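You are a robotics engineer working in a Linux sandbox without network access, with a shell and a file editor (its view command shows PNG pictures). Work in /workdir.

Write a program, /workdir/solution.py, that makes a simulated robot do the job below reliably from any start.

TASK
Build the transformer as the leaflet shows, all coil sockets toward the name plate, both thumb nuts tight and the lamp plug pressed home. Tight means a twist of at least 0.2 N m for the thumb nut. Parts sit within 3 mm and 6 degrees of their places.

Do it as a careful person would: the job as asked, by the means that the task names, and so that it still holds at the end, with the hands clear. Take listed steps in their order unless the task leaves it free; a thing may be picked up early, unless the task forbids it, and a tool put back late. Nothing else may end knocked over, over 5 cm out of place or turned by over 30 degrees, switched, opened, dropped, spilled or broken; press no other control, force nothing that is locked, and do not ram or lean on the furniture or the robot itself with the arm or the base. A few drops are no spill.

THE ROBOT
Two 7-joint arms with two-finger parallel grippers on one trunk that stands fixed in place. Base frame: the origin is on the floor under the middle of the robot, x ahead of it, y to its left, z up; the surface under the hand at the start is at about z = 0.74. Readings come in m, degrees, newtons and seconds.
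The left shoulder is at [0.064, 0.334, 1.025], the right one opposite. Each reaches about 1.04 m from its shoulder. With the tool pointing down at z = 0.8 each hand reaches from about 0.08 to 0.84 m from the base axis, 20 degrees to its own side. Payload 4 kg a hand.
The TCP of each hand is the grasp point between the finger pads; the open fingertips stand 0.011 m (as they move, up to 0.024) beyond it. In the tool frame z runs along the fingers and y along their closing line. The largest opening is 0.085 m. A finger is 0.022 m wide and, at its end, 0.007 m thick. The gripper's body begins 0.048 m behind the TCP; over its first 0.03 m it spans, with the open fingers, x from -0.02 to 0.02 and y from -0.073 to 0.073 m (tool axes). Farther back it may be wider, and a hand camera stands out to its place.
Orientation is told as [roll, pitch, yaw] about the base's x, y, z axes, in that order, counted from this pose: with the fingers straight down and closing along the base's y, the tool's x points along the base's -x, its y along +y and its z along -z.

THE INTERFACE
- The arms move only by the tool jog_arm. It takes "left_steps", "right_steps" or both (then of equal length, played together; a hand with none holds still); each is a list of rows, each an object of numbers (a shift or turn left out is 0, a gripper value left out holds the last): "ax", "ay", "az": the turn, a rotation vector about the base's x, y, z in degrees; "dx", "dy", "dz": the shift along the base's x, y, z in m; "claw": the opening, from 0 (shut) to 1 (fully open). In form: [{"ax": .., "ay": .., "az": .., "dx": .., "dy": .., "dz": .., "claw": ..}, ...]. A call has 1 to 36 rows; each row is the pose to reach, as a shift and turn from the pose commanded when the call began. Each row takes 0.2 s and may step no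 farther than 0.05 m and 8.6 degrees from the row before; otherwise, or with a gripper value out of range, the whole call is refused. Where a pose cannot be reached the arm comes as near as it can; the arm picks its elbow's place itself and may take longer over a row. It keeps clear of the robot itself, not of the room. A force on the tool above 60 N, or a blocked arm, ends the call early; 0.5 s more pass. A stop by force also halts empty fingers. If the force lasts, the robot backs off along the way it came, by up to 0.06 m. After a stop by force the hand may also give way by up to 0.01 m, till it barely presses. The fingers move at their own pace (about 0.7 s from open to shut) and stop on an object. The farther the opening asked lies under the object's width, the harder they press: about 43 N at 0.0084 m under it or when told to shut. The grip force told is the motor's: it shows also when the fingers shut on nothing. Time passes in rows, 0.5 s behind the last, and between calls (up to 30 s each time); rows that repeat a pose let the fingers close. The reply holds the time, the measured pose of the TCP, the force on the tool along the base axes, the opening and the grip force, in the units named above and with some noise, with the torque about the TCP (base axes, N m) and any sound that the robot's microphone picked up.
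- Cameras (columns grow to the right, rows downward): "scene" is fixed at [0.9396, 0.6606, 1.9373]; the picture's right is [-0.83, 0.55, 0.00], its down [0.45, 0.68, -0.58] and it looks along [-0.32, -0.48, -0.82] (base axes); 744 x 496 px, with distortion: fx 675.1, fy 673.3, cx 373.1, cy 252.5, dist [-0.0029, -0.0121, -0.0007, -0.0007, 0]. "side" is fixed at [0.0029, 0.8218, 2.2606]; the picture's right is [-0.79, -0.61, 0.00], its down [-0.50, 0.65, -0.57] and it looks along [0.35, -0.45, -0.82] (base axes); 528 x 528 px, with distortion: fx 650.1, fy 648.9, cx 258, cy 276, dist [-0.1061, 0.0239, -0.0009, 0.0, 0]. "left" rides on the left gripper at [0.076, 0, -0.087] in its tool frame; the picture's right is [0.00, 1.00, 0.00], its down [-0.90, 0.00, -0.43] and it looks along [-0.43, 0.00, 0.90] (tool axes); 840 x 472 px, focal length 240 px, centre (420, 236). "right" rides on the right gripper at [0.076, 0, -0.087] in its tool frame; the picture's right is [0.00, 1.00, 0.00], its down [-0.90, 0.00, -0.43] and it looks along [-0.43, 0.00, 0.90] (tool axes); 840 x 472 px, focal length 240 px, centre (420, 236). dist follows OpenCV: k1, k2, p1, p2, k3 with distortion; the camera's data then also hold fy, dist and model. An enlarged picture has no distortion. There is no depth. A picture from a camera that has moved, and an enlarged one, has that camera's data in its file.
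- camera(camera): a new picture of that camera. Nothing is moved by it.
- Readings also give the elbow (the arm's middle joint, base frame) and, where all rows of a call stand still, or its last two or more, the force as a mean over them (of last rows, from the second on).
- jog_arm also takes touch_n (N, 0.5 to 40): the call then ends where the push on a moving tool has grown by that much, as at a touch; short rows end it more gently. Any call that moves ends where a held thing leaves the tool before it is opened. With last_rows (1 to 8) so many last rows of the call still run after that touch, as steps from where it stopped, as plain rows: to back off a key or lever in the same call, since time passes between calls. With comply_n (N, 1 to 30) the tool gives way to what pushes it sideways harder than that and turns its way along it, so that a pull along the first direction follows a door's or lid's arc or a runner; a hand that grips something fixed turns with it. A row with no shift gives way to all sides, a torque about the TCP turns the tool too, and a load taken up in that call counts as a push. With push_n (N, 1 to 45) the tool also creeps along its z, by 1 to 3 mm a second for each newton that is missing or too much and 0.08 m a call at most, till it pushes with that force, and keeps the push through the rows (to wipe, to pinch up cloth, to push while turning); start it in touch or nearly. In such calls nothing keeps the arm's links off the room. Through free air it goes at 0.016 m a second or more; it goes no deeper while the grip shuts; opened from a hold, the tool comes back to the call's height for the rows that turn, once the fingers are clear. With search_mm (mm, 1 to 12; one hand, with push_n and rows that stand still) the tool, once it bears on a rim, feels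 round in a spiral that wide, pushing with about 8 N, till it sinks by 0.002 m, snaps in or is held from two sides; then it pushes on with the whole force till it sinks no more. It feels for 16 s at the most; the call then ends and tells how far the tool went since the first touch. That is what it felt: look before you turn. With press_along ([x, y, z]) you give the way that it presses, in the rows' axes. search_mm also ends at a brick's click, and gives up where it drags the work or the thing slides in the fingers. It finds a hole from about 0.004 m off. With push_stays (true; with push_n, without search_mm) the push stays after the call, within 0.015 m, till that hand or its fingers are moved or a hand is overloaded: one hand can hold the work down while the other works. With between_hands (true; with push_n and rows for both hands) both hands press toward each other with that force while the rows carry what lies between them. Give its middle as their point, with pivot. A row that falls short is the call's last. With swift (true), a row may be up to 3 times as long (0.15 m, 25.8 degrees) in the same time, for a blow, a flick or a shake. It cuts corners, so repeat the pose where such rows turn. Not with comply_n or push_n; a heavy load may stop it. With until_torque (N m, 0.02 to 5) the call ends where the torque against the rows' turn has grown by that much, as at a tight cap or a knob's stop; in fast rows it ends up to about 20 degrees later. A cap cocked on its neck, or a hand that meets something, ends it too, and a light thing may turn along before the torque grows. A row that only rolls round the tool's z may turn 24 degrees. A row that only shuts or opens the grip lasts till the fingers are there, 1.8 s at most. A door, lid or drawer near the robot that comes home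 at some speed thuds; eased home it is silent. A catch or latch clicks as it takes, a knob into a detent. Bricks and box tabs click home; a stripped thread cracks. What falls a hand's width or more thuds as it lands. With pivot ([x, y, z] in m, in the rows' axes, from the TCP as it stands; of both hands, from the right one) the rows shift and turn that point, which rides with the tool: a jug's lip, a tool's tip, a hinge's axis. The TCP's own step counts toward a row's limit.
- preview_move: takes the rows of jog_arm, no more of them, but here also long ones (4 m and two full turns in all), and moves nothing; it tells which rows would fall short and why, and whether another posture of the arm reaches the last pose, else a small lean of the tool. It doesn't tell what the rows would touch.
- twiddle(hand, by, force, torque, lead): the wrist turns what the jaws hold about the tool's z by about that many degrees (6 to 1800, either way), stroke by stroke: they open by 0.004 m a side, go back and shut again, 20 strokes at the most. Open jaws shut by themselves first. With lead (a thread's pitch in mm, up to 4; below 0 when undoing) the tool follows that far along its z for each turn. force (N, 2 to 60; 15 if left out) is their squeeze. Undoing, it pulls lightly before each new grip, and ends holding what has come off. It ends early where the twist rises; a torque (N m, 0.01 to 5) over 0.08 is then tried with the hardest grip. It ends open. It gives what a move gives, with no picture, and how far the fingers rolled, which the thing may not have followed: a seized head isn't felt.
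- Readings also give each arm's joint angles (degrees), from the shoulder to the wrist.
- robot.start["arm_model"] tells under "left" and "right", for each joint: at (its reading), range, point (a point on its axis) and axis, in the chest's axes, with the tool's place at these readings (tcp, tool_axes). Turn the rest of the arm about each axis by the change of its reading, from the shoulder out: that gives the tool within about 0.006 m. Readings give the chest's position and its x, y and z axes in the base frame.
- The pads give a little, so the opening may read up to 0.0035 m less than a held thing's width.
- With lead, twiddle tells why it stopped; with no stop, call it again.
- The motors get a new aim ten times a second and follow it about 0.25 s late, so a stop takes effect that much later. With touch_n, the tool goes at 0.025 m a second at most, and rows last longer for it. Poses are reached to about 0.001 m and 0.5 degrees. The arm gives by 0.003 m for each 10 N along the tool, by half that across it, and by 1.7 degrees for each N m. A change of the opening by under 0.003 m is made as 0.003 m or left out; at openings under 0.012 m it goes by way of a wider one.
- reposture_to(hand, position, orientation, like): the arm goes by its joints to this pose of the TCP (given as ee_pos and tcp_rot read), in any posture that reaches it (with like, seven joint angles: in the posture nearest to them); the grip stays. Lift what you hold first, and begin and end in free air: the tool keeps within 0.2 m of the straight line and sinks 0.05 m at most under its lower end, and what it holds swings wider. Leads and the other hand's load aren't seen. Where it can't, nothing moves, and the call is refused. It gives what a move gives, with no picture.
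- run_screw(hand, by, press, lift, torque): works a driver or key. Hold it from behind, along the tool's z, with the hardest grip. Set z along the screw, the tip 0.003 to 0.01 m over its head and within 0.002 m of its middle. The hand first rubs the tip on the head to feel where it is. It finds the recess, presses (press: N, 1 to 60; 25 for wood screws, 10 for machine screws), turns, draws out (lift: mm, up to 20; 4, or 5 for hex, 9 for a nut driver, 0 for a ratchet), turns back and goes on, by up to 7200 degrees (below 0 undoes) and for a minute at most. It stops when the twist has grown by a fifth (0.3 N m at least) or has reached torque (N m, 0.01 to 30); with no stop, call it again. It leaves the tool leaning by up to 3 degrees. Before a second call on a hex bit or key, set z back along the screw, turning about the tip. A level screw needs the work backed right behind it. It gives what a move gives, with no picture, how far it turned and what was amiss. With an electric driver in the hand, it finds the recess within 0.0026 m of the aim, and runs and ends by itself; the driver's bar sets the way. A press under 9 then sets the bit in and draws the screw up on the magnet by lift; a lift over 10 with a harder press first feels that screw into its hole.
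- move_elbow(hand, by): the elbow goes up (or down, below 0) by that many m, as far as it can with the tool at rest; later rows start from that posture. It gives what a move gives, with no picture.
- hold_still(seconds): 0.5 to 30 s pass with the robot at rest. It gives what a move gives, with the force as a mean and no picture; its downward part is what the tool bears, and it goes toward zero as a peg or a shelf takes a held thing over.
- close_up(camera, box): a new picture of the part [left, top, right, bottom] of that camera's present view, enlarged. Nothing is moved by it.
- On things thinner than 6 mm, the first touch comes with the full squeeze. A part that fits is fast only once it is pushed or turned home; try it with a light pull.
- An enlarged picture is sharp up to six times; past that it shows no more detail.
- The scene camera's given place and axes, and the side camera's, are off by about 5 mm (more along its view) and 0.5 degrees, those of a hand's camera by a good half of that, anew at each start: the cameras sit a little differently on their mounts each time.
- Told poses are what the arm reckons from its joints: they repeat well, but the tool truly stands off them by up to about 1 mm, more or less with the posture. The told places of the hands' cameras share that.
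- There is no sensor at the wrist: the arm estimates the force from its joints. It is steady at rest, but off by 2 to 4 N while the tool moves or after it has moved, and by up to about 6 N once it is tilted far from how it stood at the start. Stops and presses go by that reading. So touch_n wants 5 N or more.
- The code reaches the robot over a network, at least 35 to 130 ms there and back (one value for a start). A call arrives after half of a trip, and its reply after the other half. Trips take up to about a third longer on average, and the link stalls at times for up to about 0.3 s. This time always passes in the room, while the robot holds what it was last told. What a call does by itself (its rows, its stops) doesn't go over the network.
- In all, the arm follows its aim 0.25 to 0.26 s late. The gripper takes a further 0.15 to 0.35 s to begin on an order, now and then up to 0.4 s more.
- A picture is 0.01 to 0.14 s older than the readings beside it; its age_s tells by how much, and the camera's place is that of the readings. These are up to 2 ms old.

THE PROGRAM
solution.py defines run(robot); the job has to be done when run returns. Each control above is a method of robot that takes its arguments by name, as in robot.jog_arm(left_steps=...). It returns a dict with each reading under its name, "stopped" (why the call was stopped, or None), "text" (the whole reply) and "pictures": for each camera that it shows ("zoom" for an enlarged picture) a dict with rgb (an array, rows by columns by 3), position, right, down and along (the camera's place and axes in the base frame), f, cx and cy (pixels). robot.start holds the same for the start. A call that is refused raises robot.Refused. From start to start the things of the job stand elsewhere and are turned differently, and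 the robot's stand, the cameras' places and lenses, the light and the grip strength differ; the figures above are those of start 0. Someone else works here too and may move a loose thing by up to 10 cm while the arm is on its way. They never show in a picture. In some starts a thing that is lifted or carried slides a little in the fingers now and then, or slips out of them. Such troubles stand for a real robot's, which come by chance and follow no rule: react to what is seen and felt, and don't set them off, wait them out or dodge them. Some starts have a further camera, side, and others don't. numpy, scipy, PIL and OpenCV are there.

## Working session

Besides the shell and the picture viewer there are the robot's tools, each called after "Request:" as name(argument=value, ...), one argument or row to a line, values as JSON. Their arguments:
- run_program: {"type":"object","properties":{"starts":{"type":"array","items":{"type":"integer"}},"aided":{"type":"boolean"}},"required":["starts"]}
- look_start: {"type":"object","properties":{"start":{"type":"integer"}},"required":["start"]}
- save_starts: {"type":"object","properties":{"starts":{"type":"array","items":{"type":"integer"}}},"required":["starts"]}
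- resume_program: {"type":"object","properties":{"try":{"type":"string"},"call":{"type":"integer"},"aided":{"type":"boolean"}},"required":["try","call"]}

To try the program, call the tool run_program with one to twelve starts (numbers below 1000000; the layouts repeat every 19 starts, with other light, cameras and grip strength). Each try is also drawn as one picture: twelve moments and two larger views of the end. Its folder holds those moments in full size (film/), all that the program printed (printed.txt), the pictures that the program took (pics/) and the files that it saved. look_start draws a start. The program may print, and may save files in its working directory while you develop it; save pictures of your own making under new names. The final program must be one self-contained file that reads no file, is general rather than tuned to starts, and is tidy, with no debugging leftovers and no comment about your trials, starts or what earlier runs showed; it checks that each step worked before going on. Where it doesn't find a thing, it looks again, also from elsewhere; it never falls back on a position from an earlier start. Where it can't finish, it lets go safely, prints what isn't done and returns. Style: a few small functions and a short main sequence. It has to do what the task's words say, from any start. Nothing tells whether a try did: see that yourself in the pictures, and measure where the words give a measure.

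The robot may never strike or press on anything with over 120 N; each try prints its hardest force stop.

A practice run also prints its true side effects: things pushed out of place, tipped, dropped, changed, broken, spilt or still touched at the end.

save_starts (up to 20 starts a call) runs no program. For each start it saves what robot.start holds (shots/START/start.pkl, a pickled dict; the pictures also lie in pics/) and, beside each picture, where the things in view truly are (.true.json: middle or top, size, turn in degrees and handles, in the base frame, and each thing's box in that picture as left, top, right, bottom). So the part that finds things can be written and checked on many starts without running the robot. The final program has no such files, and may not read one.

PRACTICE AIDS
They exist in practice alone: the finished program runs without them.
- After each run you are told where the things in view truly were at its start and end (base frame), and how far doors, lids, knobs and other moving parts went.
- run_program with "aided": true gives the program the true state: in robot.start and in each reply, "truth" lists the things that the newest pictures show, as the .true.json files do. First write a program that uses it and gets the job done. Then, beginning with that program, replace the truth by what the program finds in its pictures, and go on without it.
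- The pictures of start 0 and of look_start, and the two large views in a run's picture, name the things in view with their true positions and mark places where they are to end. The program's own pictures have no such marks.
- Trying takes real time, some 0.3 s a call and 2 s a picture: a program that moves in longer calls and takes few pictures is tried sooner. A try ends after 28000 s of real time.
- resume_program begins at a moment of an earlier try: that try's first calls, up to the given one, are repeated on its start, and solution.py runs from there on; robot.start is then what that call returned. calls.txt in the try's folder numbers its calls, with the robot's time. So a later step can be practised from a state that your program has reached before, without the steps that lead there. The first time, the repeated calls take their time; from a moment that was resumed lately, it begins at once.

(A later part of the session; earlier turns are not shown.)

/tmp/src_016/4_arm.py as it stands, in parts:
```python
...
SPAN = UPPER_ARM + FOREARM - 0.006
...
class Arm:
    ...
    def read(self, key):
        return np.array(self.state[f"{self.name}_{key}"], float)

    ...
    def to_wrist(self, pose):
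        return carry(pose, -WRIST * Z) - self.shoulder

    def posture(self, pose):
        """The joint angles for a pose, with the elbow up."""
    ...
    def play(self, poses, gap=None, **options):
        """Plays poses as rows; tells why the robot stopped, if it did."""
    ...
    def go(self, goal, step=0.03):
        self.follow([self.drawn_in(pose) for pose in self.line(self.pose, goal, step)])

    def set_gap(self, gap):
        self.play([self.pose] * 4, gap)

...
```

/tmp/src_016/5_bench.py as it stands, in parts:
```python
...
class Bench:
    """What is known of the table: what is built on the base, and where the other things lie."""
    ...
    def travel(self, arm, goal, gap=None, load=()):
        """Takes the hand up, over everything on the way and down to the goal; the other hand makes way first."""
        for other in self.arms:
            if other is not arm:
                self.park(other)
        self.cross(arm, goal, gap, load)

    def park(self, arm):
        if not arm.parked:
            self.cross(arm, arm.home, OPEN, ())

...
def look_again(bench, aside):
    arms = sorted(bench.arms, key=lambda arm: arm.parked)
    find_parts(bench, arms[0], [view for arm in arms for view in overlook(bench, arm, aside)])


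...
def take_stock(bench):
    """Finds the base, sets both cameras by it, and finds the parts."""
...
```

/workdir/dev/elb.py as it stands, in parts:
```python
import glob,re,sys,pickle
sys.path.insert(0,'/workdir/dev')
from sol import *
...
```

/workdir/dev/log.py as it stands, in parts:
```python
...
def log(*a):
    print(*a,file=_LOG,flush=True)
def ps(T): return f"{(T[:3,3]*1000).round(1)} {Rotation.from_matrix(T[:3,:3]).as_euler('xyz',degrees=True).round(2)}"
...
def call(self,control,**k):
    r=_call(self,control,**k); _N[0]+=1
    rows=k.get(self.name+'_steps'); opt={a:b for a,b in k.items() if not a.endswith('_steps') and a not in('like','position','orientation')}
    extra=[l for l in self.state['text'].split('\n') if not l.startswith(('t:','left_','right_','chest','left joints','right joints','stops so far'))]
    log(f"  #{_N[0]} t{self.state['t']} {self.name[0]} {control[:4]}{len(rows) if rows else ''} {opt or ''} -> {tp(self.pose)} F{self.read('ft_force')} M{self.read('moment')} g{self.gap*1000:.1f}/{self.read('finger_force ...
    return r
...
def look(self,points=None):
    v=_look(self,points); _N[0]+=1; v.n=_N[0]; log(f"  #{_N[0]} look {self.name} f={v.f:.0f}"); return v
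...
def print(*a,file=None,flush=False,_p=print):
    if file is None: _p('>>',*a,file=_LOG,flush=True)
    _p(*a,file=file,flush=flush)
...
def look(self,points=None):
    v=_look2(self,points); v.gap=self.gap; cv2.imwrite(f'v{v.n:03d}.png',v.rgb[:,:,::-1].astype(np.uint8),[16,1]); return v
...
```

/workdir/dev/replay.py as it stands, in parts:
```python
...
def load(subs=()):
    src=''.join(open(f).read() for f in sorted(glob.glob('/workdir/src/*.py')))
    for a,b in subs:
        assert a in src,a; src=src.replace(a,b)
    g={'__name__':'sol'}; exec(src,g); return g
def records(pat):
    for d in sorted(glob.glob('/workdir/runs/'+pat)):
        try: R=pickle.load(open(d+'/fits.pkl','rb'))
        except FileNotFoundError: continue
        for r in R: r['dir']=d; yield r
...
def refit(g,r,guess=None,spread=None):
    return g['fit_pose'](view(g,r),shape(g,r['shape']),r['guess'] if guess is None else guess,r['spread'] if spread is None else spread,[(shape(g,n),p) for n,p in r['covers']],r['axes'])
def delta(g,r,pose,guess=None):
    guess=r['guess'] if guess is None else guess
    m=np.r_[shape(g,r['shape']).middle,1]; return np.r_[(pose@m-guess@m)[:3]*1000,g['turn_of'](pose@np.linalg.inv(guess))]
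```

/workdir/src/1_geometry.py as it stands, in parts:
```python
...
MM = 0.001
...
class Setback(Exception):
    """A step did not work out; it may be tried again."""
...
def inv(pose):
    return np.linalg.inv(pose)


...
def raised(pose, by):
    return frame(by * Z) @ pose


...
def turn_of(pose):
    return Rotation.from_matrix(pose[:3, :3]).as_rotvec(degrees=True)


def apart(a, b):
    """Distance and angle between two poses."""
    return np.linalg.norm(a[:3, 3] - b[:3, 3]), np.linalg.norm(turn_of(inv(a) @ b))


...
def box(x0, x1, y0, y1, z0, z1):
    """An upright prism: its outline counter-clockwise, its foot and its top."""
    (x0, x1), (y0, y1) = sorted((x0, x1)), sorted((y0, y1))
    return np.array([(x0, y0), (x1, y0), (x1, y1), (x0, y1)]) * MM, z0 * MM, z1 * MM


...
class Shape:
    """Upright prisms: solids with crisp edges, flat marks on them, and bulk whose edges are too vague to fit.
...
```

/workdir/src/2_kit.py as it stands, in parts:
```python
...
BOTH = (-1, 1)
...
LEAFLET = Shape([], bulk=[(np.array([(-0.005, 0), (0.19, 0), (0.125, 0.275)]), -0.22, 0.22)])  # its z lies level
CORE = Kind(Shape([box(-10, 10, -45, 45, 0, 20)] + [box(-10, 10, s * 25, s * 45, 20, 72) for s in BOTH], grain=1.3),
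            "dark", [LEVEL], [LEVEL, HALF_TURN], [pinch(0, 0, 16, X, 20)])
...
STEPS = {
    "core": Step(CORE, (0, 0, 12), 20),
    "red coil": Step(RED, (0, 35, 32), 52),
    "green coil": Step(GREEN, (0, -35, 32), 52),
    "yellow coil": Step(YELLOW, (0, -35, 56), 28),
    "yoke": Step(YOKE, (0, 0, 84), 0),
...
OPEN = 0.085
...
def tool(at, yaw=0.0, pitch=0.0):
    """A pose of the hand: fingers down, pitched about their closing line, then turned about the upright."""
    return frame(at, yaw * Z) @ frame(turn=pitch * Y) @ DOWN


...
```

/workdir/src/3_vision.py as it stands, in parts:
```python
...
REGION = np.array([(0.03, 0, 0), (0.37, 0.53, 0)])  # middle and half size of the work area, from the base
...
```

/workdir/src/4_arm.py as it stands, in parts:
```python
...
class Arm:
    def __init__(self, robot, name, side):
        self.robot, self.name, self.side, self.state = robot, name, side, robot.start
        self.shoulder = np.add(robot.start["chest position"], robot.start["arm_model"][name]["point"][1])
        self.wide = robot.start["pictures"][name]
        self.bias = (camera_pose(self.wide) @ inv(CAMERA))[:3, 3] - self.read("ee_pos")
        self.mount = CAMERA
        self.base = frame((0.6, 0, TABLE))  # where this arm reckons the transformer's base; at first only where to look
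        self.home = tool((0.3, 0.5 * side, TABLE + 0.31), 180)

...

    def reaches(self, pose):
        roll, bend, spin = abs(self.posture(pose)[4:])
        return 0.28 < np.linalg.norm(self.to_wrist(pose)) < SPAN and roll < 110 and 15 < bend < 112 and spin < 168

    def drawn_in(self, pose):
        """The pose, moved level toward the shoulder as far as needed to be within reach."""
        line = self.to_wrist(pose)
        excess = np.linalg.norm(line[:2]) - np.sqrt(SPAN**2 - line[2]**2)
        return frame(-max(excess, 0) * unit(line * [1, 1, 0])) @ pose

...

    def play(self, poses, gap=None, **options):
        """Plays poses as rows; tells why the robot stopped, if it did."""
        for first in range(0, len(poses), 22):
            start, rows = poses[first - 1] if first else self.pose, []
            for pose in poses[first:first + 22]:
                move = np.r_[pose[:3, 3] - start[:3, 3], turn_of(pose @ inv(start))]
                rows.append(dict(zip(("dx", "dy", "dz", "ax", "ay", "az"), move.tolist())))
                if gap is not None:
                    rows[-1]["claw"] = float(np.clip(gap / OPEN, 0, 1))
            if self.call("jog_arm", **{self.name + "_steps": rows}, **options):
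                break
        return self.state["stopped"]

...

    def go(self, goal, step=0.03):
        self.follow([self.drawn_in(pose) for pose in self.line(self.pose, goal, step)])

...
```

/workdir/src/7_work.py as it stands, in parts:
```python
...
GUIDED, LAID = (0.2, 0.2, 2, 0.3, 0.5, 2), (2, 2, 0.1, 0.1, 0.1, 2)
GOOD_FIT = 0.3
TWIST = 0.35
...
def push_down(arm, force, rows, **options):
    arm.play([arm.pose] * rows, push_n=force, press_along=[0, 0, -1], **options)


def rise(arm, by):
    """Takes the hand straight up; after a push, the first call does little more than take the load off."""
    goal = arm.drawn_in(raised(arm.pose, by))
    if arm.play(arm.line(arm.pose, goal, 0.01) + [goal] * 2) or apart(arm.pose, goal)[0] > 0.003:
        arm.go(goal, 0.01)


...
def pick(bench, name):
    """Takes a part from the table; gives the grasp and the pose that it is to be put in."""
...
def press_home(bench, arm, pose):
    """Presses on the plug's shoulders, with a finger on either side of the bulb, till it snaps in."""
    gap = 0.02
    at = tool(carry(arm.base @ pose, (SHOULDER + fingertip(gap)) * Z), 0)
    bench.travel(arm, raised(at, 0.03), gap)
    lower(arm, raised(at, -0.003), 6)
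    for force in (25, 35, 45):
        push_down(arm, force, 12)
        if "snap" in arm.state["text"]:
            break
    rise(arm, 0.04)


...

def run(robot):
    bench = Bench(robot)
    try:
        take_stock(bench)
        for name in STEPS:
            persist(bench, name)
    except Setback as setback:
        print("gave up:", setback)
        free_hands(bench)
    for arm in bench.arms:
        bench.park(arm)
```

View /tmp/m.png

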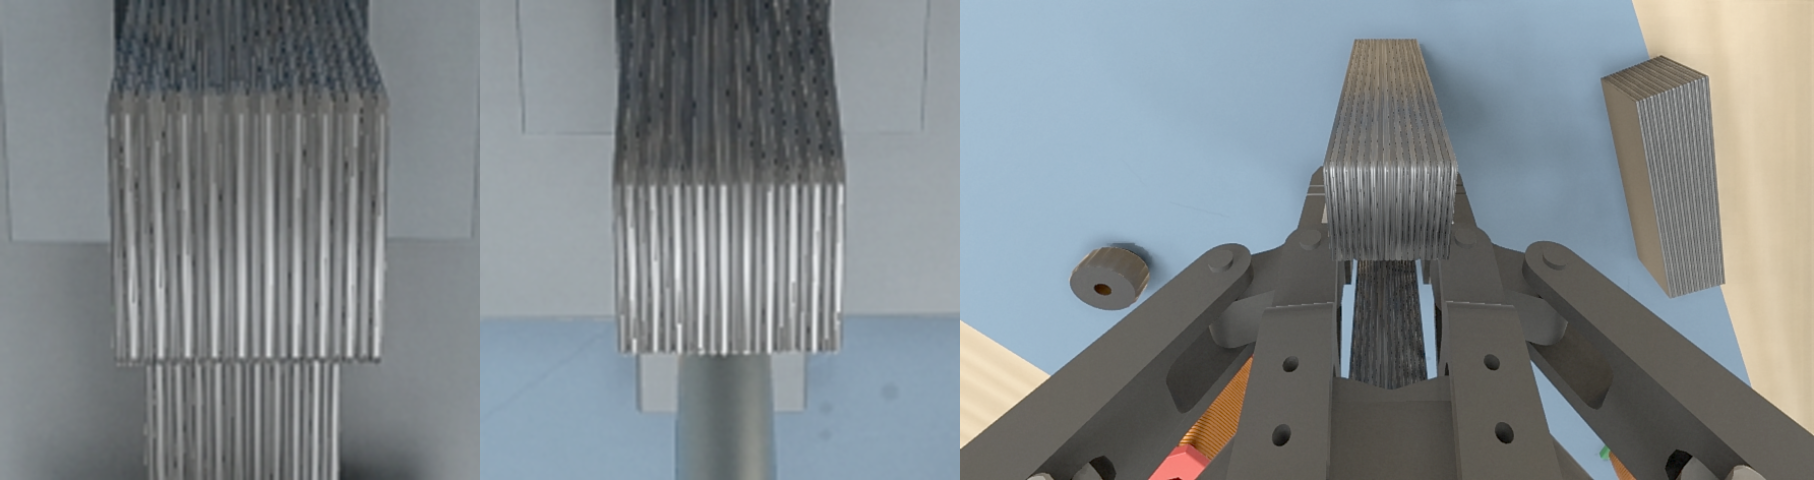

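```bash
cd /workdir && cat > dev/ev2.py <<'P'
from replay import *
np.set_printoptions(precision=2,suppress=True,linewidth=200)
C='Shape([box(-10, 10, -45, 45, 0, 20)] + [box(-10, 10, s * 25, s * 45, 20, 72) for s in BOTH], grain=1.3)'
def var(h,ix,iy,gr=1.3): return [(C,f'Shape([box(-10, 10, -45, 45, 0, 20)] + [box(-10, 10, s * 25, s * 45, 20, {h}) for s in BOTH], [box(-10+{ix}, 10-{ix}, s*(25+{iy}), s*(45-{iy}),72,72) for s in BOTH], grain={gr})')]
def var2(ix,iy,gr=1.3): return [(C,f'Shape([box(-10, 10, -45, 45, 0, 20)], [box(-10+{ix}, 10-{ix}, s*(25+{iy}), s*(45-{iy}),72,72) for s in BOTH],[box(-10, 10, s * 25, s * 45, 20, 70) for s in BOTH], grain={gr})')]
V={'old':[],'70,.4,1':var(70,.4,1),'70.5,0,1':var(70.5,0,1),'71,.3,.8':var(71,.3,.8),'71,.3,.8,g.8':var(71,.3,.8,.8),'71,.3,1.2':var(71,.3,1.2),'71.2,0,.6':var(71.2,0,.6)}
R=[r for r in records('01[67]*') if r['shape']=='CORE']
for vn,subs in V.items():
    g=load(subs); S=collections.defaultdict(list); last={}
    for r in R:
        sp=tuple(r['spread']); k=(r['dir'],r['shape'])
        if sp==g['IN_HAND']:
            if k in last and last[k][0]>r['n']-8:
                p,q=refit(g,r,last[k][1]); S['hover'].append(np.r_[delta(g,r,p,last[k][1]),q])
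            else:
                p,q=refit(g,r); S['pick'].append(np.r_[delta(g,r,p),q]); last[k]=(r['n'],p)
        elif sp in(g['GUIDED'],g['LAID']) and last.get('n')!=(k,r['n']):
            last['n']=(k,r['n']); p,q=refit(g,r); S['seat'].append(np.r_[delta(g,r,p),q])
    print('==',vn)
    for k in sorted(S):
        a=np.array(S[k]); print(f"  {k:5}",len(a),'mean',a[:,[0,1,2,4]].mean(0),'sd',a[:,[0,1,2,4]].std(0),'max',abs(a[:,[0,1,2,4]]).max(0),'q %.2f %.2f'%(a[:,6].min(),a[:,6].mean()))
P
cd dev && time python3 ev2.py
```

```text
== old
  hover 16 mean [ 0.03 -0.    0.39 -0.06] sd [0.18 0.03 0.85 0.32] max [0.51 0.06 3.53 1.21] q 0.68 0.74
  pick  16 mean [-0.13 -0.01  0.88 -0.21] sd [0.48 0.06 0.76 0.31] max [0.99 0.13 2.18 0.61] q 0.75 0.81
  seat  22 mean [-0.06 -0.16 -1.41 -0.05] sd [0.21 0.15 1.44 0.3 ] max [0.35 0.43 4.51 0.72] q 0.44 0.55
== 70,.4,1
  hover 16 mean [-0.09 -0.01  0.93 -0.22] sd [0.2  0.04 1.39 0.28] max [0.36 0.09 5.66 0.94] q 0.59 0.67
  pick  16 mean [-0.06 -0.01 -0.39  0.3 ] sd [0.56 0.06 0.79 0.33] max [1.16 0.14 1.45 1.13] q 0.64 0.69
  seat  22 mean [-0.01 -0.15  0.31 -0.16] sd [0.16 0.11 0.6  0.45] max [0.34 0.36 1.34 0.76] q 0.46 0.54
== 70.5,0,1
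  hover 16 mean [ 0.03 -0.01  0.25 -0.29] sd [0.16 0.03 1.24 0.39] max [0.42 0.07 4.55 1.4 ] q 0.61 0.68
  pick  16 mean [-0.14 -0.    0.08  0.21] sd [0.53 0.06 0.64 0.27] max [1.04 0.13 1.35 1.  ] q 0.64 0.71
  seat  22 mean [-0.01 -0.16 -0.   -0.02] sd [0.14 0.11 0.66 0.27] max [0.28 0.39 2.63 0.5 ] q 0.46 0.50
== 71,.3,.8
  hover 16 mean [-0.09 -0.01  0.53  0.08] sd [0.24 0.03 0.9  0.37] max [0.65 0.08 3.7  1.02] q 0.60 0.69
  pick  16 mean [-0.1  -0.01  0.24  0.02] sd [0.46 0.06 0.83 0.33] max [0.93 0.15 1.62 0.84] q 0.66 0.71
  seat  22 mean [-0.01 -0.15 -0.06 -0.03] sd [0.16 0.12 0.31 0.37] max [0.35 0.36 0.61 0.75] q 0.46 0.55
== 71,.3,.8,g.8
  hover 16 mean [ 0.17 -0.    0.   -0.25] sd [0.19 0.04 1.02 0.34] max [0.54 0.12 3.75 1.14] q 0.66 0.74
  pick  16 mean [-0.45 -0.    0.99  0.42] sd [0.6  0.07 0.73 0.31] max [1.64 0.12 2.22 1.  ] q 0.68 0.77
  seat  22 mean [-0.   -0.14 -0.06 -0.  ] sd [0.16 0.13 0.2  0.22] max [0.37 0.37 0.37 0.47] q 0.49 0.60
== 71,.3,1.2
  hover 16 mean [ 0.01 -0.01  0.23 -0.19] sd [0.13 0.03 1.15 0.19] max [0.34 0.08 4.64 0.66] q 0.64 0.70
  pick  16 mean [-0.07 -0.    0.07  0.05] sd [0.53 0.06 0.66 0.25] max [1.   0.16 1.29 0.85] q 0.68 0.73
  seat  22 mean [-0.03 -0.15 -0.15 -0.01] sd [0.16 0.14 0.31 0.38] max [0.29 0.44 0.82 0.67] q 0.49 0.53
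== 71.2,0,.6
  hover 16 mean [-0.17 -0.01  0.72  0.25] sd [0.24 0.03 0.94 0.43] max [0.63 0.07 3.91 0.89] q 0.58 0.66
  pick  16 mean [-0.09 -0.01  0.35 -0.07] sd [0.45 0.06 0.77 0.34] max [0.86 0.13 1.71 0.75] q 0.66 0.72
  seat  22 mean [-0.03 -0.11 -1.03  0.02] sd [0.16 0.15 1.43 0.32] max [0.31 0.37 3.78 0.63] q 0.43 0.54
real	0m34.256s
user	1m4.561s
sys	0m1.637s
```

```bash
cd /workdir && cat > dev/qs.py <<'P'
from replay import *
S=collections.defaultdict(dict)
for pat in sys.argv[1:]:
  for r in records(pat):
    sp=tuple(r['spread']); k={4:'table',2:'hand',0.2:'seat',1:'foot'}.get(sp[0],'other'); k='seat' if sp[:3]==(2,2,0.1) else k
    d=S[k,r['shape']]; key=(r['dir'][-11:],r['n']); d[key]=max(d.get(key,0),r['result'][1])
for k in sorted(S):
    v=sorted(S[k].items(),key=lambda e:e[1]); print(*k,len(v),' '.join(f"{q:.2f}"+(f"({d.split('_')[0][-2:]}/{d.split('t')[-1]}#{n})" if q<.5 else '') for (d,n),q in v[:7]),'med %.2f'%np.median([q for _,q in v]))
P
cd dev; python3 qs.py '017*' | cut -c1-200; cd ..; for s in 5 11; do grep -B7 -A1 "isn't in the fingers" runs/017_start$s/log.txt | sed -E 's/ q\[[^]]*\]//; s/ M\[[^]]*\]//' | cut -c1-190; done; grep -h "truth" runs/017_start{6,10}/log.txt | grep -v "'tilt': 0," | head
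```

```text
foot YELLOW 46 0.65 0.74 0.80 0.83 0.84 0.85 0.85 med 0.91
hand BAR 24 0.73 0.79 0.80 0.82 0.84 0.85 0.85 med 0.87
hand CORE 24 0.68 0.71 0.72 0.73 0.73 0.73 0.75 med 0.78
hand GREEN 25 0.71 0.72 0.72 0.73 0.73 0.74 0.75 med 0.81
hand NUT 51 0.80 0.80 0.81 0.82 0.82 0.83 0.83 med 0.87
hand PLUG 27 0.52 0.54 0.58 0.61 0.62 0.62 0.63 med 0.74
hand RED 24 0.66 0.67 0.73 0.73 0.74 0.75 0.80 med 0.82
hand YELLOW 24 0.83 0.86 0.86 0.87 0.87 0.87 0.88 med 0.89
hand YOKE 25 0.77 0.78 0.80 0.80 0.80 0.81 0.81 med 0.82
other BASE 24 0.36(17/9#22) 0.36(17/8#22) 0.37(17/13#22) 0.38(17/13#9) 0.40(17/17#9) 0.40(17/8#9) 0.41(17/6#22) med 0.48
seat BAR 12 0.73 0.75 0.79 0.80 0.82 0.83 0.83 med 0.83
seat CORE 18 0.44(17/9#46) 0.45(17/8#45) 0.47(17/11#46) 0.48(17/10#46) 0.48(17/15#45) 0.49(17/14#45) 0.50(17/17#42) med 0.52
seat GREEN 16 0.29(17/10#86) 0.30(17/15#111) 0.31(17/15#97) 0.31(17/15#94) 0.69 0.72 0.73 med 0.74
seat NUT 49 0.12(17/11#147) 0.57 0.58 0.59 0.60 0.62 0.62 med 0.77
seat PLUG 35 0.26(17/16#191) 0.36(17/6#262) 0.36(17/6#264) 0.37(17/6#234) 0.37(17/6#301) 0.37(17/6#289) 0.37(17/6#236) med 0.70
seat RED 13 0.24(17/8#61) 0.70 0.74 0.80 0.80 0.83 0.83 med 0.83
seat YELLOW 13 0.20(17/7#114) 0.86 0.87 0.89 0.90 0.90 0.91 med 0.91
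seat YOKE 14 0.28(17/5#114) 0.29(17/6#139) 0.68 0.74 0.75 0.76 0.77 med 0.78
table BAR 12 0.72 0.76 0.78 0.79 0.80 0.81 0.89 med 0.85
table CORE 12 0.59 0.62 0.64 0.64 0.72 0.72 0.74 med 0.73
table GREEN 14 0.01(17/15#80) 0.69 0.69 0.70 0.71 0.74 0.74 med 0.74
table NUT 28 0.71 0.71 0.73 0.74 0.74 0.74 0.74 med 0.79
table PLUG 21 0.54 0.59 0.59 0.59 0.66 0.70 0.76 med 0.81
table RED 13 0.00(17/8#47) 0.76 0.79 0.80 0.81 0.82 0.83 med 0.83
table YELLOW 13 0.10(17/7#100) 0.86 0.86 0.86 0.87 0.87 0.88 med 0.88
table YOKE 14 0.71 0.73 0.73 0.78 0.80 0.80 0.82 med 0.82
     fit YOKE q=0.80 x=[ 0.3   0.2  -0.41 -0.03 -0.01  0.45] n=99 0.0s
     fit YOKE q=0.14 x=[ 8.22 -1.29  0.01  0.    0.   -7.74] n=100 0.0s
   plan yoke at [389.2 234.6 739.6] [-0.03 -0.01  7.95]: right w20 [389.2 234.6 768. ] [ 0.   -0.   97.95] -> [585.4  -9.7 852.4] [ -0.05  -0.02 -89.88] 0.0s
       truth iron yoke (349, 153, 750) 98.0 (90, 20, 20) {'tilt': 0, 'foot_top_z': [0.74, 0.76]}
  #98 t219.9 r jog_8  -> [389.1 235.2 803.1] [ 0.2  0.2 97.7] F[-0.5 -0.8  0.7] g38.2/0.1 
  #99 t223.3 r jog_14 {'touch_n': 10} -> [389.4 234.3 767.7] [-0.3  0.1 98.2] F[ 1.3 -1.  -0.3] g38.2/0.1 
  #100 t225.5 r jog_4  -> [389.4 234.3 767.7] [-0.3  0.1 98.2] F[ 1.3 -0.9 -0.3] g9.4/0.1 
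>> yoke: the yoke isn't in the fingers
  #101 t227.2 r jog_4  -> [389.4 234.3 767.7] [-0.3  0.1 98.2] F[ 1.3 -1.  -0.3] g17.9/0.0 
     fit NUT q=0.84 x=[-0.38  0.27  0.1  -0.   -0.02  2.07] n=122 0.0s
     fit NUT q=0.84 x=[-0.38  0.27  0.1  -0.   -0.02  2.07] n=122 0.0s
   plan left nut at [509.6 177.4 739.6] [-0.   -0.02  2.07]: left w26 [509.6 177.4 766.6] [ 0.   -0.   92.07] -> [586.4 123.  880.7] [  0.01  -0.09 150.01] 0.1s
       truth thumb nut (461, 213, 747) -35.0 (26, 26, 14) {'tilt': 0, 'foot_top_z': [0.74, 0.754]}
  #131 t293.3 l jog_8  -> [509.3 177.  802. ] [-0.2 -0.1 92.2] F[-1.   0.1 -0.3] g44.4/0.0 
  #132 t296.6 l jog_14 {'touch_n': 10} -> [509.3 177.9 766. ] [ 0.3 -0.  92.2] F[0.4 0.4 0.2] g44.4/0.0 
  #133 t298.4 l jog_4  -> [509.3 177.9 766. ] [ 0.3 -0.  92.2] F[0.2 0.4 0.1] g14.4/0.0 
>> left nut: the left nut isn't in the fingers
  #134 t300.1 l jog_4  -> [509.3 177.9 766. ] [ 0.3 -0.  92.2] F[0.3 0.5 0.1] g23.5/0.1 
       truth lamp plug (508, -165, 749) -180.0 (38, 18, 51) {'tilt': 90, 'foot_top_z': [0.74, 0.758]}
       truth horseshoe core (640, 2, 916) 112.0 (90, 20, 72) {'tilt': 1, 'foot_top_z': [0.879, 0.952]}
       truth horseshoe core (634, -61, 835) 90.0 (90, 20, 72) {'tilt': 1, 'foot_top_z': [0.798, 0.872]}
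       truth horseshoe core (634, -60, 815) 90.0 (90, 20, 72) {'tilt': 1, 'foot_top_z': [0.779, 0.852]}
       truth red coil (631, -26, 908) -90.0 (48, 55, 48) {'tilt': 1, 'foot_top_z': [0.883, 0.932]}
       truth red coil (631, -26, 878) -90.0 (48, 55, 48) {'tilt': 1, 'foot_top_z': [0.854, 0.903]}
       truth red coil (631, -26, 854) -90.0 (48, 55, 48) {'tilt': 1, 'foot_top_z': [0.83, 0.879]}
       truth green coil (631, -95, 867) -90.0 (48, 55, 24) {'tilt': 1, 'foot_top_z': [0.855, 0.88]}
       truth green coil (631, -94, 843) -90.0 (48, 55, 24) {'tilt': 1, 'foot_top_z': [0.831, 0.856]}
       truth yellow coil (621, -94, 866) -90.0 (48, 76, 24) {'tilt': 1, 'foot_top_z': [0.854, 0.879]}
```

```bash
cd /workdir && for f in runs/01[0-5]*/log.txt runs/017_start{6,10}/log.txt; do if grep -q "left the tool" $f; then echo "-- $f"; grep -E "^  #.* [lr] jog" $f | grep -B2 "left the tool" | sed -E 's/ q\[[^]]*\]//; s/ M\[[^]]*\]//; s/; the commanded.*//' | cut -c1-170 | head -7; fi; done 2>/dev/null | head -50
```

```text
-- runs/011_start0/log.txt
  #73 t168.9 r jog_4  -> [754.1  45.4 763.3] [   0.    20.1 -106.2] F[ 1.5 -1.6 -1.3] g55.2/42.3
  #74 t170.8 r jog_7  -> [753.3  45.1 792.8] [  -0.1   20.1 -106.2] F[ 1.8 -1.3 -3.4] g55.2/42.4
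  #76 t173.2 r jog_22  -> [727.9  27.6 844. ] [   0.    20.3 -140. ] F[ 1.7 -1.2 -1.9] g43.9/0.0 stopped in row 7 (right hand): the held thing left the tool
-- runs/017_start6/log.txt
  #120 t271.6 r jog_14 {'touch_n': 10} -> [462.6  84.1 767.7] [ 0.1  0.3 -4.4] F[0.2 1.2 0.2] g37.5/0.0 
  #121 t273.7 r jog_4  -> [462.6  84.3 767.8] [ 0.2  0.3 -4.4] F[0.4 1.9 0.4] g20.0/38.4 
  #123 t275.3 r jog_5  -> [462.7  84.3 792.6] [ 0.1  0.2 -4.4] F[-0.5  1.   1.1] g9.2/0.0 stopped in row 5 (right hand): the held thing left the tool
--
  #240 t888.3 l jog_12 {'push_n': 35, 'press_along': [0, 0, -1]} -> [594.4 -97.3 843.5] [-0.2 -0.8  0.4] F[-11.8   7.5  34.9] g17.3/4.3 
  #241 t891.3 l jog_12 {'push_n': 45, 'press_along': [0, 0, -1]} -> [594.4 -98.1 843.1] [-0.1 -0.9  0.4] F[-15.3  10.1  44.9] g18.1/6.6 
  #242 t892.8 l jog_7  -> [594.5 -94.8 845.6] [0.1 0.1 0.3] F[-1.4 -2.4 -4.4] g20.8/0.2 stopped in row 6 (left hand): the held thing left the tool
-- runs/017_start10/log.txt
  #68 t161.0 r jog_14 {'touch_n': 10} -> [ 439.9 -308.5  763.7] [ -0.2  -0.2 155.4] F[-0.7 -0.8  1.9] g73.2/0.1 
  #69 t162.8 r jog_4  -> [ 439.8 -308.5  764.1] [ -0.1   0.3 155.4] F[-1.4 -0.5  3.3] g54.8/44.5 
  #71 t164.3 r jog_5  -> [ 440.3 -308.5  788.9] [ -0.1   0.3 155.4] F[-0.2 -1.3  0.4] g44.3/0.1 stopped in row 5 (right hand): the held thing left the tool
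```

```bash
cd /workdir && for d in runs/017_*; do echo -n "${d:9} "; grep "^built yoke" $d/log.txt | cut -c11-60 | tr '\n' ' '; grep "truth iron yoke (.*83[34])" $d/log.txt | sed -E 's/.*yoke (\([^)]*\)) ([-0-9.]+).*/\1\2/' | tr '\n' ' '; echo; done; sed -n '/== yoke/,/^built yoke/p' runs/017_start15/log.txt | grep -v "truth" | sed -E 's/ q\[[^]]*\]//; s/ M\[[^]]*\]//' | cut -c1-170 | tail -19
```

```text
start10  [ 0.6 -0.7 83.9] [-0.01  0.   -0.32] (586, -11, 834)90.0 
start11  [ 0.1 -0.3 84. ] [-0.01  0.01  0.05] (586, 40, 834)-90.0 (585, 40, 834)-90.0 
start13  [ 0.1 -1.2 84. ] [-0.05  0.01  0.14] (585, -11, 834)-90.0 
start14  [-0.3  0.8 83.9] [ 0.01 -0.01 -0.43] (635, 41, 834)90.0 
start15  [ 0.   1.2 84. ] [-0.01  0.01  0.14] (585, -9, 834)90.0 (585, -9, 834)89.0 (586, -9, 834)89.0 (586, -9, 834)90.0 (586, -8, 834)90.0 
start16  [ 0.3  0.5 83.9] [ 0.02 -0.01 -0.19] (586, -60, 834)90.0 (585, -60, 834)90.0 (585, -61, 834)90.0 
start17  [-0.1 -1.1 84. ] [-0.01  0.01  0.1 ] (585, 39, 834)-90.0 (584, 39, 834)-90.0 
start5  [ 0.  -1.4 84. ] [-0.04 -0.    0.46] (585, -11, 834)90.0 (584, -11, 834)90.0 
start6  [-0.5 -0.  84. ] [0.01 0.   0.2 ] (634, -60, 834)-90.0 (635, -60, 834)-90.0 
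start7  [-0.3 -0.  84. ] [-0.01 -0.    0.14] (585, 40, 834)-90.0 (585, 41, 834)-90.0 
start8  [ 0.2 -1.3 84. ] [-0.03  0.01  0.18] (635, 39, 834)-90.0 
start9  [ 0.  -0.8 84. ] [-0.03 -0.01 -0.17] (635, -11, 834)90.0 
  #150 t333.7 r jog_14 {'touch_n': 10} -> [418.2  61.7 768. ] [  0.2  -0.1 -90.5] F[ 2.  -0.5  0.9] g38.1/0.1 
  #151 t335.6 r jog_4  -> [418.4  61.5 768.2] [ -0.3   0.1 -90.5] F[1.2 0.1 0.9] g20.1/39.4 
  #152 look right f=576
     fit YOKE q=0.85 x=[-0.51  0.07  0.67 -0.05 -0.55  0.06] n=94 0.0s
  #153 t337.3 r jog_5  -> [418.4  61.2 793.3] [ -0.3   0.1 -90.5] F[ 1.   0.3 -1.8] g20.1/40.1 
  #154 t340.9 r jog_15  -> [584.9  -9.7 882.4] [  0.3   0.5 -89.9] F[ 0.9  1.1 -2.5] g20.1/39.8 
  #155 look right f=530
     fit YOKE q=0.83 x=[-0.13 -0.08  0.34 -0.11 -0.33  0.01] n=97 0.0s
     fit BASE+CORE+RED+GREEN+YELLOW q=0.70 x=[-0.13  0.42 -0.23  0.    0.13  0.01] n=404 0.2s
  #156 t343.1 r jog_6  -> [586.4  -8.9 858.5] [ -0.6   1.  -89.9] F[ 0.7  0.1 -1.5] g20.1/39.6 
  #157 t345.0 r jog_7 {'touch_n': 18} -> [585.6  -8.5 852.7] [ -0.2   0.8 -89.8] F[1.2 0.6 2.4] g20.1/39.7 
  #158 t347.2 r jog_4  -> [585.4  -8.9 852.6] [ -0.3   0.7 -89.8] F[ 1.1 -0.1  0.5] g29.7/0.0 
  #159 t349.4 r jog_8  -> [585.4  -9.  901.4] [  0.    1.1 -89.8] F[0.7 0.2 0.5] g29.7/0.0 
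  #160 t352.1 r jog_7  -> [585.8  -9.5 898.6] [  0.   -0.  -89.8] F[ 1.7 -0.1  1.9] g85.2/0.1 
  #161 look right f=688
     fit BASE+CORE+RED+GREEN+YELLOW q=0.69 x=[-0.01  0.41 -0.17  0.02  0.15  0.07] n=498 0.2s
     fit YOKE q=0.77 x=[ 0.04  1.23  0.01 -0.01  0.    0.14] n=98 0.0s
   in seat [0.  1.2 0. ] [-0.01  0.01  0.14]
built yoke [ 0.   1.2 84. ] [-0.01  0.01  0.14]
```

```bash
cd /workdir && cat > dev/ed.py <<'P'
def sub(f,a,b,n=1):
    f='/workdir/'+f; s=open(f).read(); assert s.count(a)==n,(f,a,s.count(a)); open(f,'w').write(s.replace(a,b))
def between(f,a,b,new):
    f='/workdir/'+f; s=open(f).read(); i=s.index(a); j=s.index(b,i) if b else len(s); open(f,'w').write(s[:i]+new+s[j:])
G,K,V,A,B,PL,W='src/1_geometry.py src/2_kit.py src/3_vision.py src/4_arm.py src/5_bench.py src/6_plan.py src/7_work.py'.split()
P
cd dev && python3 - <<'P'
from ed import *
sub(K,"""[box(-10, 10, s * 25, s * 45, 20, 72) for s in BOTH], grain=1.3),""","""[box(-10, 10, s * 25, s * 45, 20, 71) for s in BOTH],
                  [box(-9.7, 9.7, s * 26.2, s * 43.8, 72, 72) for s in BOTH], grain=1.3),""")
sub(A,"self.home = tool((0.3, 0.5 * side,","self.home = tool((0.3, 0.46 * side,")
between(A,"    def reaches(self","    def drawn_in",'''    def leeway(self, point):
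        """How far a point stays inside the work area on this arm's side; beyond it there may be a wall."""
        return REGION[1, 1] - self.side * (point[1] - self.base[1, 3])

    def reaches(self, pose):
        line, (roll, bend, spin) = self.to_wrist(pose), abs(self.posture(pose)[4:])
        return (0.28 < np.linalg.norm(line) < SPAN and self.leeway(self.shoulder + line) > 0
                and roll < 110 and 15 < bend < 112 and spin < 168)

''')
between(A,"    def play(self","    def go(self",'''    def play(self, poses, gap=None, start=None, **options):
        """Plays poses as the rows of a call; tells why the robot stopped, if it did."""
        start, rows = self.pose if start is None else start, []
        for pose in poses:
            move = np.r_[pose[:3, 3] - start[:3, 3], turn_of(pose @ inv(start))]
            rows.append(dict(zip(("dx", "dy", "dz", "ax", "ay", "az"), move.tolist())))
            if gap is not None:
                rows[-1]["claw"] = float(np.clip(gap / OPEN, 0, 1))
        return self.call("jog_arm", **{self.name + "_steps": rows}, **options)

    def follow(self, poses, gap=None):
        """Goes through free air and makes sure that it got there.

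        The elbow swings out as the hand turns: the less leeway it has, the shorter the calls, till it is raised again.
        """
        start, ahead, stopped = self.pose, poses + poses[-1:] * 3, None
        while ahead and not stopped:
            rows = ahead[:int(np.clip(self.leeway(self.read("elbow")) / 0.015, 3, 22))]
            stopped = self.play(rows, gap, start)
            start, ahead = rows[-1], ahead[len(rows):]
            if not stopped and len(ahead) > 3 and self.leeway(self.read("elbow")) < 0.05:
                stopped = self.call("move_elbow", hand=self.name, by=0.3)
        distance, angle = apart(self.pose, poses[-1])
        if stopped or distance > 0.006 or angle > 2.5:
            raise Setback(f"the {self.name} hand didn't get through: {stopped or 'it fell short'}")

''')
sub(W,"GOOD_FIT = 0.3","GOOD_FIT = 0.44")
sub(W,'''    for force in (25, 35, 45):
        push_down(arm, force, 12)
        if "snap" in arm.state["text"]:
            break
''','''    for force in range(20, 46, 5):
        push_down(arm, force, 10)
        if "snap" in arm.state["text"]:
            break
''')
sub('dev/log.py',"q{self.read('joint angles').round().astype(int).tolist()}\"","q{self.read('joint angles').round().astype(int).tolist()} L{self.leeway(self.read('elbow')):.2f}\"")
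open('/workdir/dev/t_drop.py','w').write('''

def run(robot):
    bench = Bench(robot); take_stock(bench); rng=np.random.default_rng(int(robot.start['left_ee_pos'][0]*1e4))
    for name in list(STEPS):
        try:
            grasp,goal=pick(bench,name); arm=grasp.arm; frac=rng.uniform(0.1,1.0)
            def follow(poses,gap=None,arm=arm):
                if len(poses)<6: return Arm.follow(arm,poses,gap)
                k=max(1,int(len(poses)*frac)); a=max(0,k-3)
                if a: Arm.follow(arm,poses[:a],gap)
                log('DROP',name,f'{frac:.2f} base',arm.base[:2,3]*1000,'part at',ps(poses[min(k+1,len(poses)-1)]@grasp.hold))
                P=(poses+poses[-1:]*4)[a:k+4]; start=arm.pose; rows=[]
                for i,p in enumerate(P):
                    m=np.r_[p[:3,3]-start[:3,3],turn_of(p@inv(start))]; rows.append(dict(zip(("dx","dy","dz","ax","ay","az"),m.tolist())))
                    if i>=k-a-1: rows[-1]['claw']=min(1,(grasp.width+.012)/OPEN)
                arm.call('jog_arm',**{arm.name+'_steps':rows}); raise Setback('dropped')
            for o in bench.arms:
                if o is not arm: bench.park(o)
            arm.follow=follow
            try: bench.travel(arm,raised(goal@inv(grasp.hold),STEPS[name].slide*MM+0.03),load=[(STEPS[name].kind.shape,grasp.hold)])
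            finally: del arm.follow
        except Setback as e: log('>>',name,e)
        for arm in bench.arms:
            if not arm.parked:
                arm.set_gap(min(OPEN,arm.gap+.01)); bench.held=None; rise(arm,0.10); arm.look()
        bench.loose.pop(name,None)
        bench.loose['zz'+name]=None; del bench.loose['zz'+name]
    look_again(bench,0.17); look_again(bench,0.06)
    for arm in bench.arms: bench.park(arm)
''')
P
cd .. && dev/build.sh log t_drop
```

```text
(no output)
```

Request:
run_program(
  starts=[6,7,16,18,13,14],
  aided=true,
)

```text
start 6: the program ran to its end; ended at 345 s after 170 calls; force stops 0; side effects: tf yellow was dropped, not set down; tf core was dropped, not set down; tf clamp was dropped, not set down; picture: runs/018_start6/film.png
truly, at the start (base frame, m): horseshoe core middle [0.671, 0.361, 0.776], turned -125.0 degrees; red coil middle [0.652, 0.184, 0.764], turned 30.0 degrees; green coil middle [0.728, -0.146, 0.752], turned -86.0 degrees; yellow coil middle [0.629, -0.447, 0.752], turned -63.0 degrees; iron yoke middle [0.463, 0.085, 0.75], turned -5.0 degrees; clamp bar middle [0.435, -0.009, 0.745], turned 21.0 degrees; thumb nut middle [0.503, 0.148, 0.747], turned 154.0 degrees; thumb nut middle [0.67, -0.252, 0.747], turned 106.0 degrees; lamp plug middle [0.508, -0.165, 0.749], turned -180.0 degrees; blue resistor middle [0.537, 0.557, 0.765], turned -90.0 degrees; white link plug middle [0.599, 0.557, 0.765], turned -90.0 degrees
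truly, at the end (base frame, m): horseshoe core middle [0.641, 0.231, 0.776], turned -178.0 degrees; red coil middle [0.651, 0.181, 0.764], turned 30.0 degrees; green coil middle [0.758, -0.13, 0.764], turned 53.0 degrees; yellow coil middle [0.646, -0.459, 0.752], turned -76.0 degrees; iron yoke middle [0.462, 0.077, 0.75], turned 14.0 degrees; clamp bar middle [0.529, -0.039, 0.745], turned -72.0 degrees; thumb nut middle [0.559, 0.136, 0.747], turned 153.0 degrees; thumb nut middle [0.647, -0.205, 0.747], turned -103.0 degrees; lamp plug middle [0.508, -0.165, 0.749], turned -180.0 degrees; blue resistor middle [0.537, 0.557, 0.765], turned -90.0 degrees; white link plug middle [0.599, 0.557, 0.765], turned -90.0 degrees

start 7: the program ran to its end; ended at 382 s after 185 calls; force stops 0; side effects: tf yellow was dropped, not set down; tf red was dropped, not set down; tf core was dropped, not set down; picture: runs/018_start7/film.png
truly, at the start (base frame, m): horseshoe core middle [0.661, 0.301, 0.776], turned -121.0 degrees; red coil middle [0.522, 0.236, 0.764], turned -96.0 degrees; green coil middle [0.701, 0.053, 0.752], turned 51.0 degrees; yellow coil middle [0.791, -0.3, 0.752], turned -170.0 degrees; iron yoke middle [0.743, 0.245, 0.75], turned 83.0 degrees; clamp bar middle [0.375, 0.007, 0.745], turned -175.0 degrees; thumb nut middle [0.54, 0.313, 0.747], turned 117.0 degrees; thumb nut middle [0.543, -0.137, 0.747], turned -29.0 degrees; lamp plug middle [0.552, -0.305, 0.749], turned 170.0 degrees; lamp holder middle [0.64, -0.24, 0.75], turned -90.0 degrees; blue resistor middle [0.487, 0.657, 0.765], turned -90.0 degrees
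truly, at the end (base frame, m): horseshoe core middle [0.626, 0.229, 0.776], turned 169.0 degrees; red coil middle [0.555, 0.205, 0.764], turned -161.0 degrees; green coil middle [0.688, 0.049, 0.752], turned 61.0 degrees; yellow coil middle [0.634, -0.094, 0.752], turned -101.0 degrees; iron yoke middle [0.692, -0.003, 0.75], turned 167.0 degrees; clamp bar middle [0.372, 0.004, 0.745], turned -177.0 degrees; thumb nut middle [0.562, 0.216, 0.795], turned 166.0 degrees; thumb nut middle [0.442, -0.145, 0.747], turned -110.0 degrees; lamp plug middle [0.51, 0.011, 0.751], turned 90.0 degrees; blue resistor middle [0.487, 0.657, 0.765], turned -90.0 degrees; white link plug middle [0.549, 0.657, 0.765], turned -90.0 degrees

start 16: the program ran to its end; ended at 339 s after 165 calls; force stops 0; side effects: tf holder was pushed out of place; picture: runs/018_start16/film.png
truly, at the start (base frame, m): horseshoe core middle [0.523, 0.122, 0.776], turned -83.0 degrees; red coil middle [0.6, 0.143, 0.764], turned -51.0 degrees; green coil middle [0.718, -0.026, 0.752], turned -18.0 degrees; yellow coil middle [0.482, -0.216, 0.752], turned -20.0 degrees; iron yoke middle [0.413, 0.119, 0.75], turned -168.0 degrees; clamp bar middle [0.342, -0.06, 0.745], turned 46.0 degrees; thumb nut middle [0.707, 0.088, 0.747], turned 158.0 degrees; thumb nut middle [0.475, -0.297, 0.747], turned 34.0 degrees; lamp plug middle [0.736, -0.375, 0.749], turned -4.0 degrees
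truly, at the end (base frame, m):

start 18: the program ran to its end; ended at 356 s after 172 calls; force stops 0; side effects: none; picture: runs/018_start18/film.png
truly, at the start (base frame, m): horseshoe core middle [0.669, 0.197, 0.776], turned -129.0 degrees; red coil middle [0.628, 0.3, 0.764], turned 36.0 degrees; green coil middle [0.63, -0.209, 0.752], turned -125.0 degrees; yellow coil middle [0.483, -0.011, 0.752], turned -9.0 degrees; iron yoke middle [0.499, 0.117, 0.75], turned -71.0 degrees; clamp bar middle [0.752, 0.03, 0.745], turned 104.0 degrees; thumb nut middle [0.436, 0.281, 0.747], turned -60.0 degrees; thumb nut middle [0.434, -0.211, 0.747], turned -25.0 degrees; lamp plug middle [0.496, -0.136, 0.749], turned -131.0 degrees; lamp holder middle [0.69, -0.29, 0.75], turned -90.0 degrees
truly, at the end (base frame, m): horseshoe core middle [0.538, -0.073, 0.757], turned -97.0 degrees; red coil middle [0.627, 0.299, 0.764], turned 35.0 degrees; green coil middle [0.49, -0.359, 0.752], turned -126.0 degrees; yellow coil middle [0.467, -0.006, 0.752], turned -41.0 degrees; iron yoke middle [0.508, 0.105, 0.75], turned -69.0 degrees; clamp bar middle [0.635, -0.01, 0.849], turned 91.0 degrees; thumb nut middle [0.473, 0.247, 0.747], turned -29.0 degrees; thumb nut middle [0.554, -0.175, 0.747], turned 147.0 degrees; lamp plug middle [0.485, -0.138, 0.749], turned -131.0 degrees; blue resistor middle [0.537, 0.607, 0.765], turned -90.0 degrees; white link plug middle [0.599, 0.607, 0.765], turned -90.0 degrees

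start 13: the program ran to its end; ended at 354 s after 171 calls; force stops 0; side effects: tf yellow was dropped, not set down; tf red was dropped, not set down; tf green was dropped, not set down; tf yoke was dropped, not set down; tf clamp was dropped, not set down; tf core was dropped, not set down; picture: runs/018_start13/film.png
truly, at the start (base frame, m): horseshoe core middle [0.468, 0.226, 0.776], turned -73.0 degrees; red coil middle [0.703, 0.385, 0.764], turned 29.0 degrees; green coil middle [0.594, -0.18, 0.752], turned 59.0 degrees; yellow coil middle [0.692, -0.168, 0.752], turned -10.0 degrees; iron yoke middle [0.773, 0.23, 0.75], turned -43.0 degrees; clamp bar middle [0.409, -0.124, 0.745], turned 50.0 degrees; thumb nut middle [0.627, 0.23, 0.747], turned -105.0 degrees; thumb nut middle [0.703, -0.292, 0.747], turned -9.0 degrees; lamp plug middle [0.507, -0.296, 0.749], turned 178.0 degrees; lamp holder middle [0.64, -0.29, 0.75], turned -90.0 degrees
truly, at the end (base frame, m): horseshoe core middle [0.537, 0.151, 0.776], turned -48.0 degrees; red coil middle [0.672, 0.293, 0.764], turned 4.0 degrees; green coil middle [0.64, -0.142, 0.752], turned 80.0 degrees; yellow coil middle [0.697, -0.162, 0.752], turned -16.0 degrees; iron yoke middle [0.668, 0.104, 0.75], turned -87.0 degrees; clamp bar middle [0.505, -0.034, 0.745], turned 93.0 degrees; thumb nut middle [0.611, 0.062, 0.759], turned 145.0 degrees; thumb nut middle [0.417, -0.229, 0.753], turned -8.0 degrees; lamp plug middle [0.507, -0.296, 0.749], turned 178.0 degrees; blue resistor middle [0.487, 0.607, 0.765], turned -90.0 degrees; white link plug middle [0.549, 0.607, 0.765], turned -90.0 degrees; black transistor middle [0.611, 0.609, 0.765], turned -90.0 degrees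; parts holder middle [0.58, 0.64, 0.75], turned -90.0 degrees

start 14: the program ran to its end; ended at 346 s after 167 calls; force stops 0; side effects: none; picture: runs/018_start14/film.png
truly, at the start (base frame, m): horseshoe core middle [0.752, 0.192, 0.776], turned 116.0 degrees; red coil middle [0.546, 0.374, 0.764], turned 42.0 degrees; green coil middle [0.461, -0.22, 0.752], turned -1.0 degrees; yellow coil middle [0.748, -0.054, 0.752], turned -7.0 degrees; iron yoke middle [0.424, 0.129, 0.75], turned -175.0 degrees; clamp bar middle [0.512, 0.073, 0.745], turned -89.0 degrees; thumb nut middle [0.553, 0.258, 0.747], turned 62.0 degrees; thumb nut middle [0.85, -0.227, 0.747], turned -74.0 degrees; lamp plug middle [0.402, 0.0, 0.749], turned -113.0 degrees; lamp holder middle [0.69, -0.24, 0.75], turned -90.0 degrees
truly, at the end (base frame, m): horseshoe core middle [0.753, 0.199, 0.776], turned 122.0 degrees; red coil middle [0.505, -0.004, 0.764], turned 66.0 degrees; green coil middle [0.559, -0.094, 0.767], turned -48.0 degrees; yellow coil middle [0.73, -0.048, 0.752], turned -83.0 degrees; iron yoke middle [0.547, 0.029, 0.758], turned 155.0 degrees; clamp bar middle [0.464, 0.072, 0.745], turned -110.0 degrees; thumb nut middle [0.592, 0.186, 0.747], turned 111.0 degrees; thumb nut middle [0.962, -0.314, 0.747], turned -35.0 degrees; lamp plug middle [0.388, 0.001, 0.749], turned -108.0 degrees; blue resistor middle [0.537, 0.657, 0.765], turned -90.0 degrees
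```

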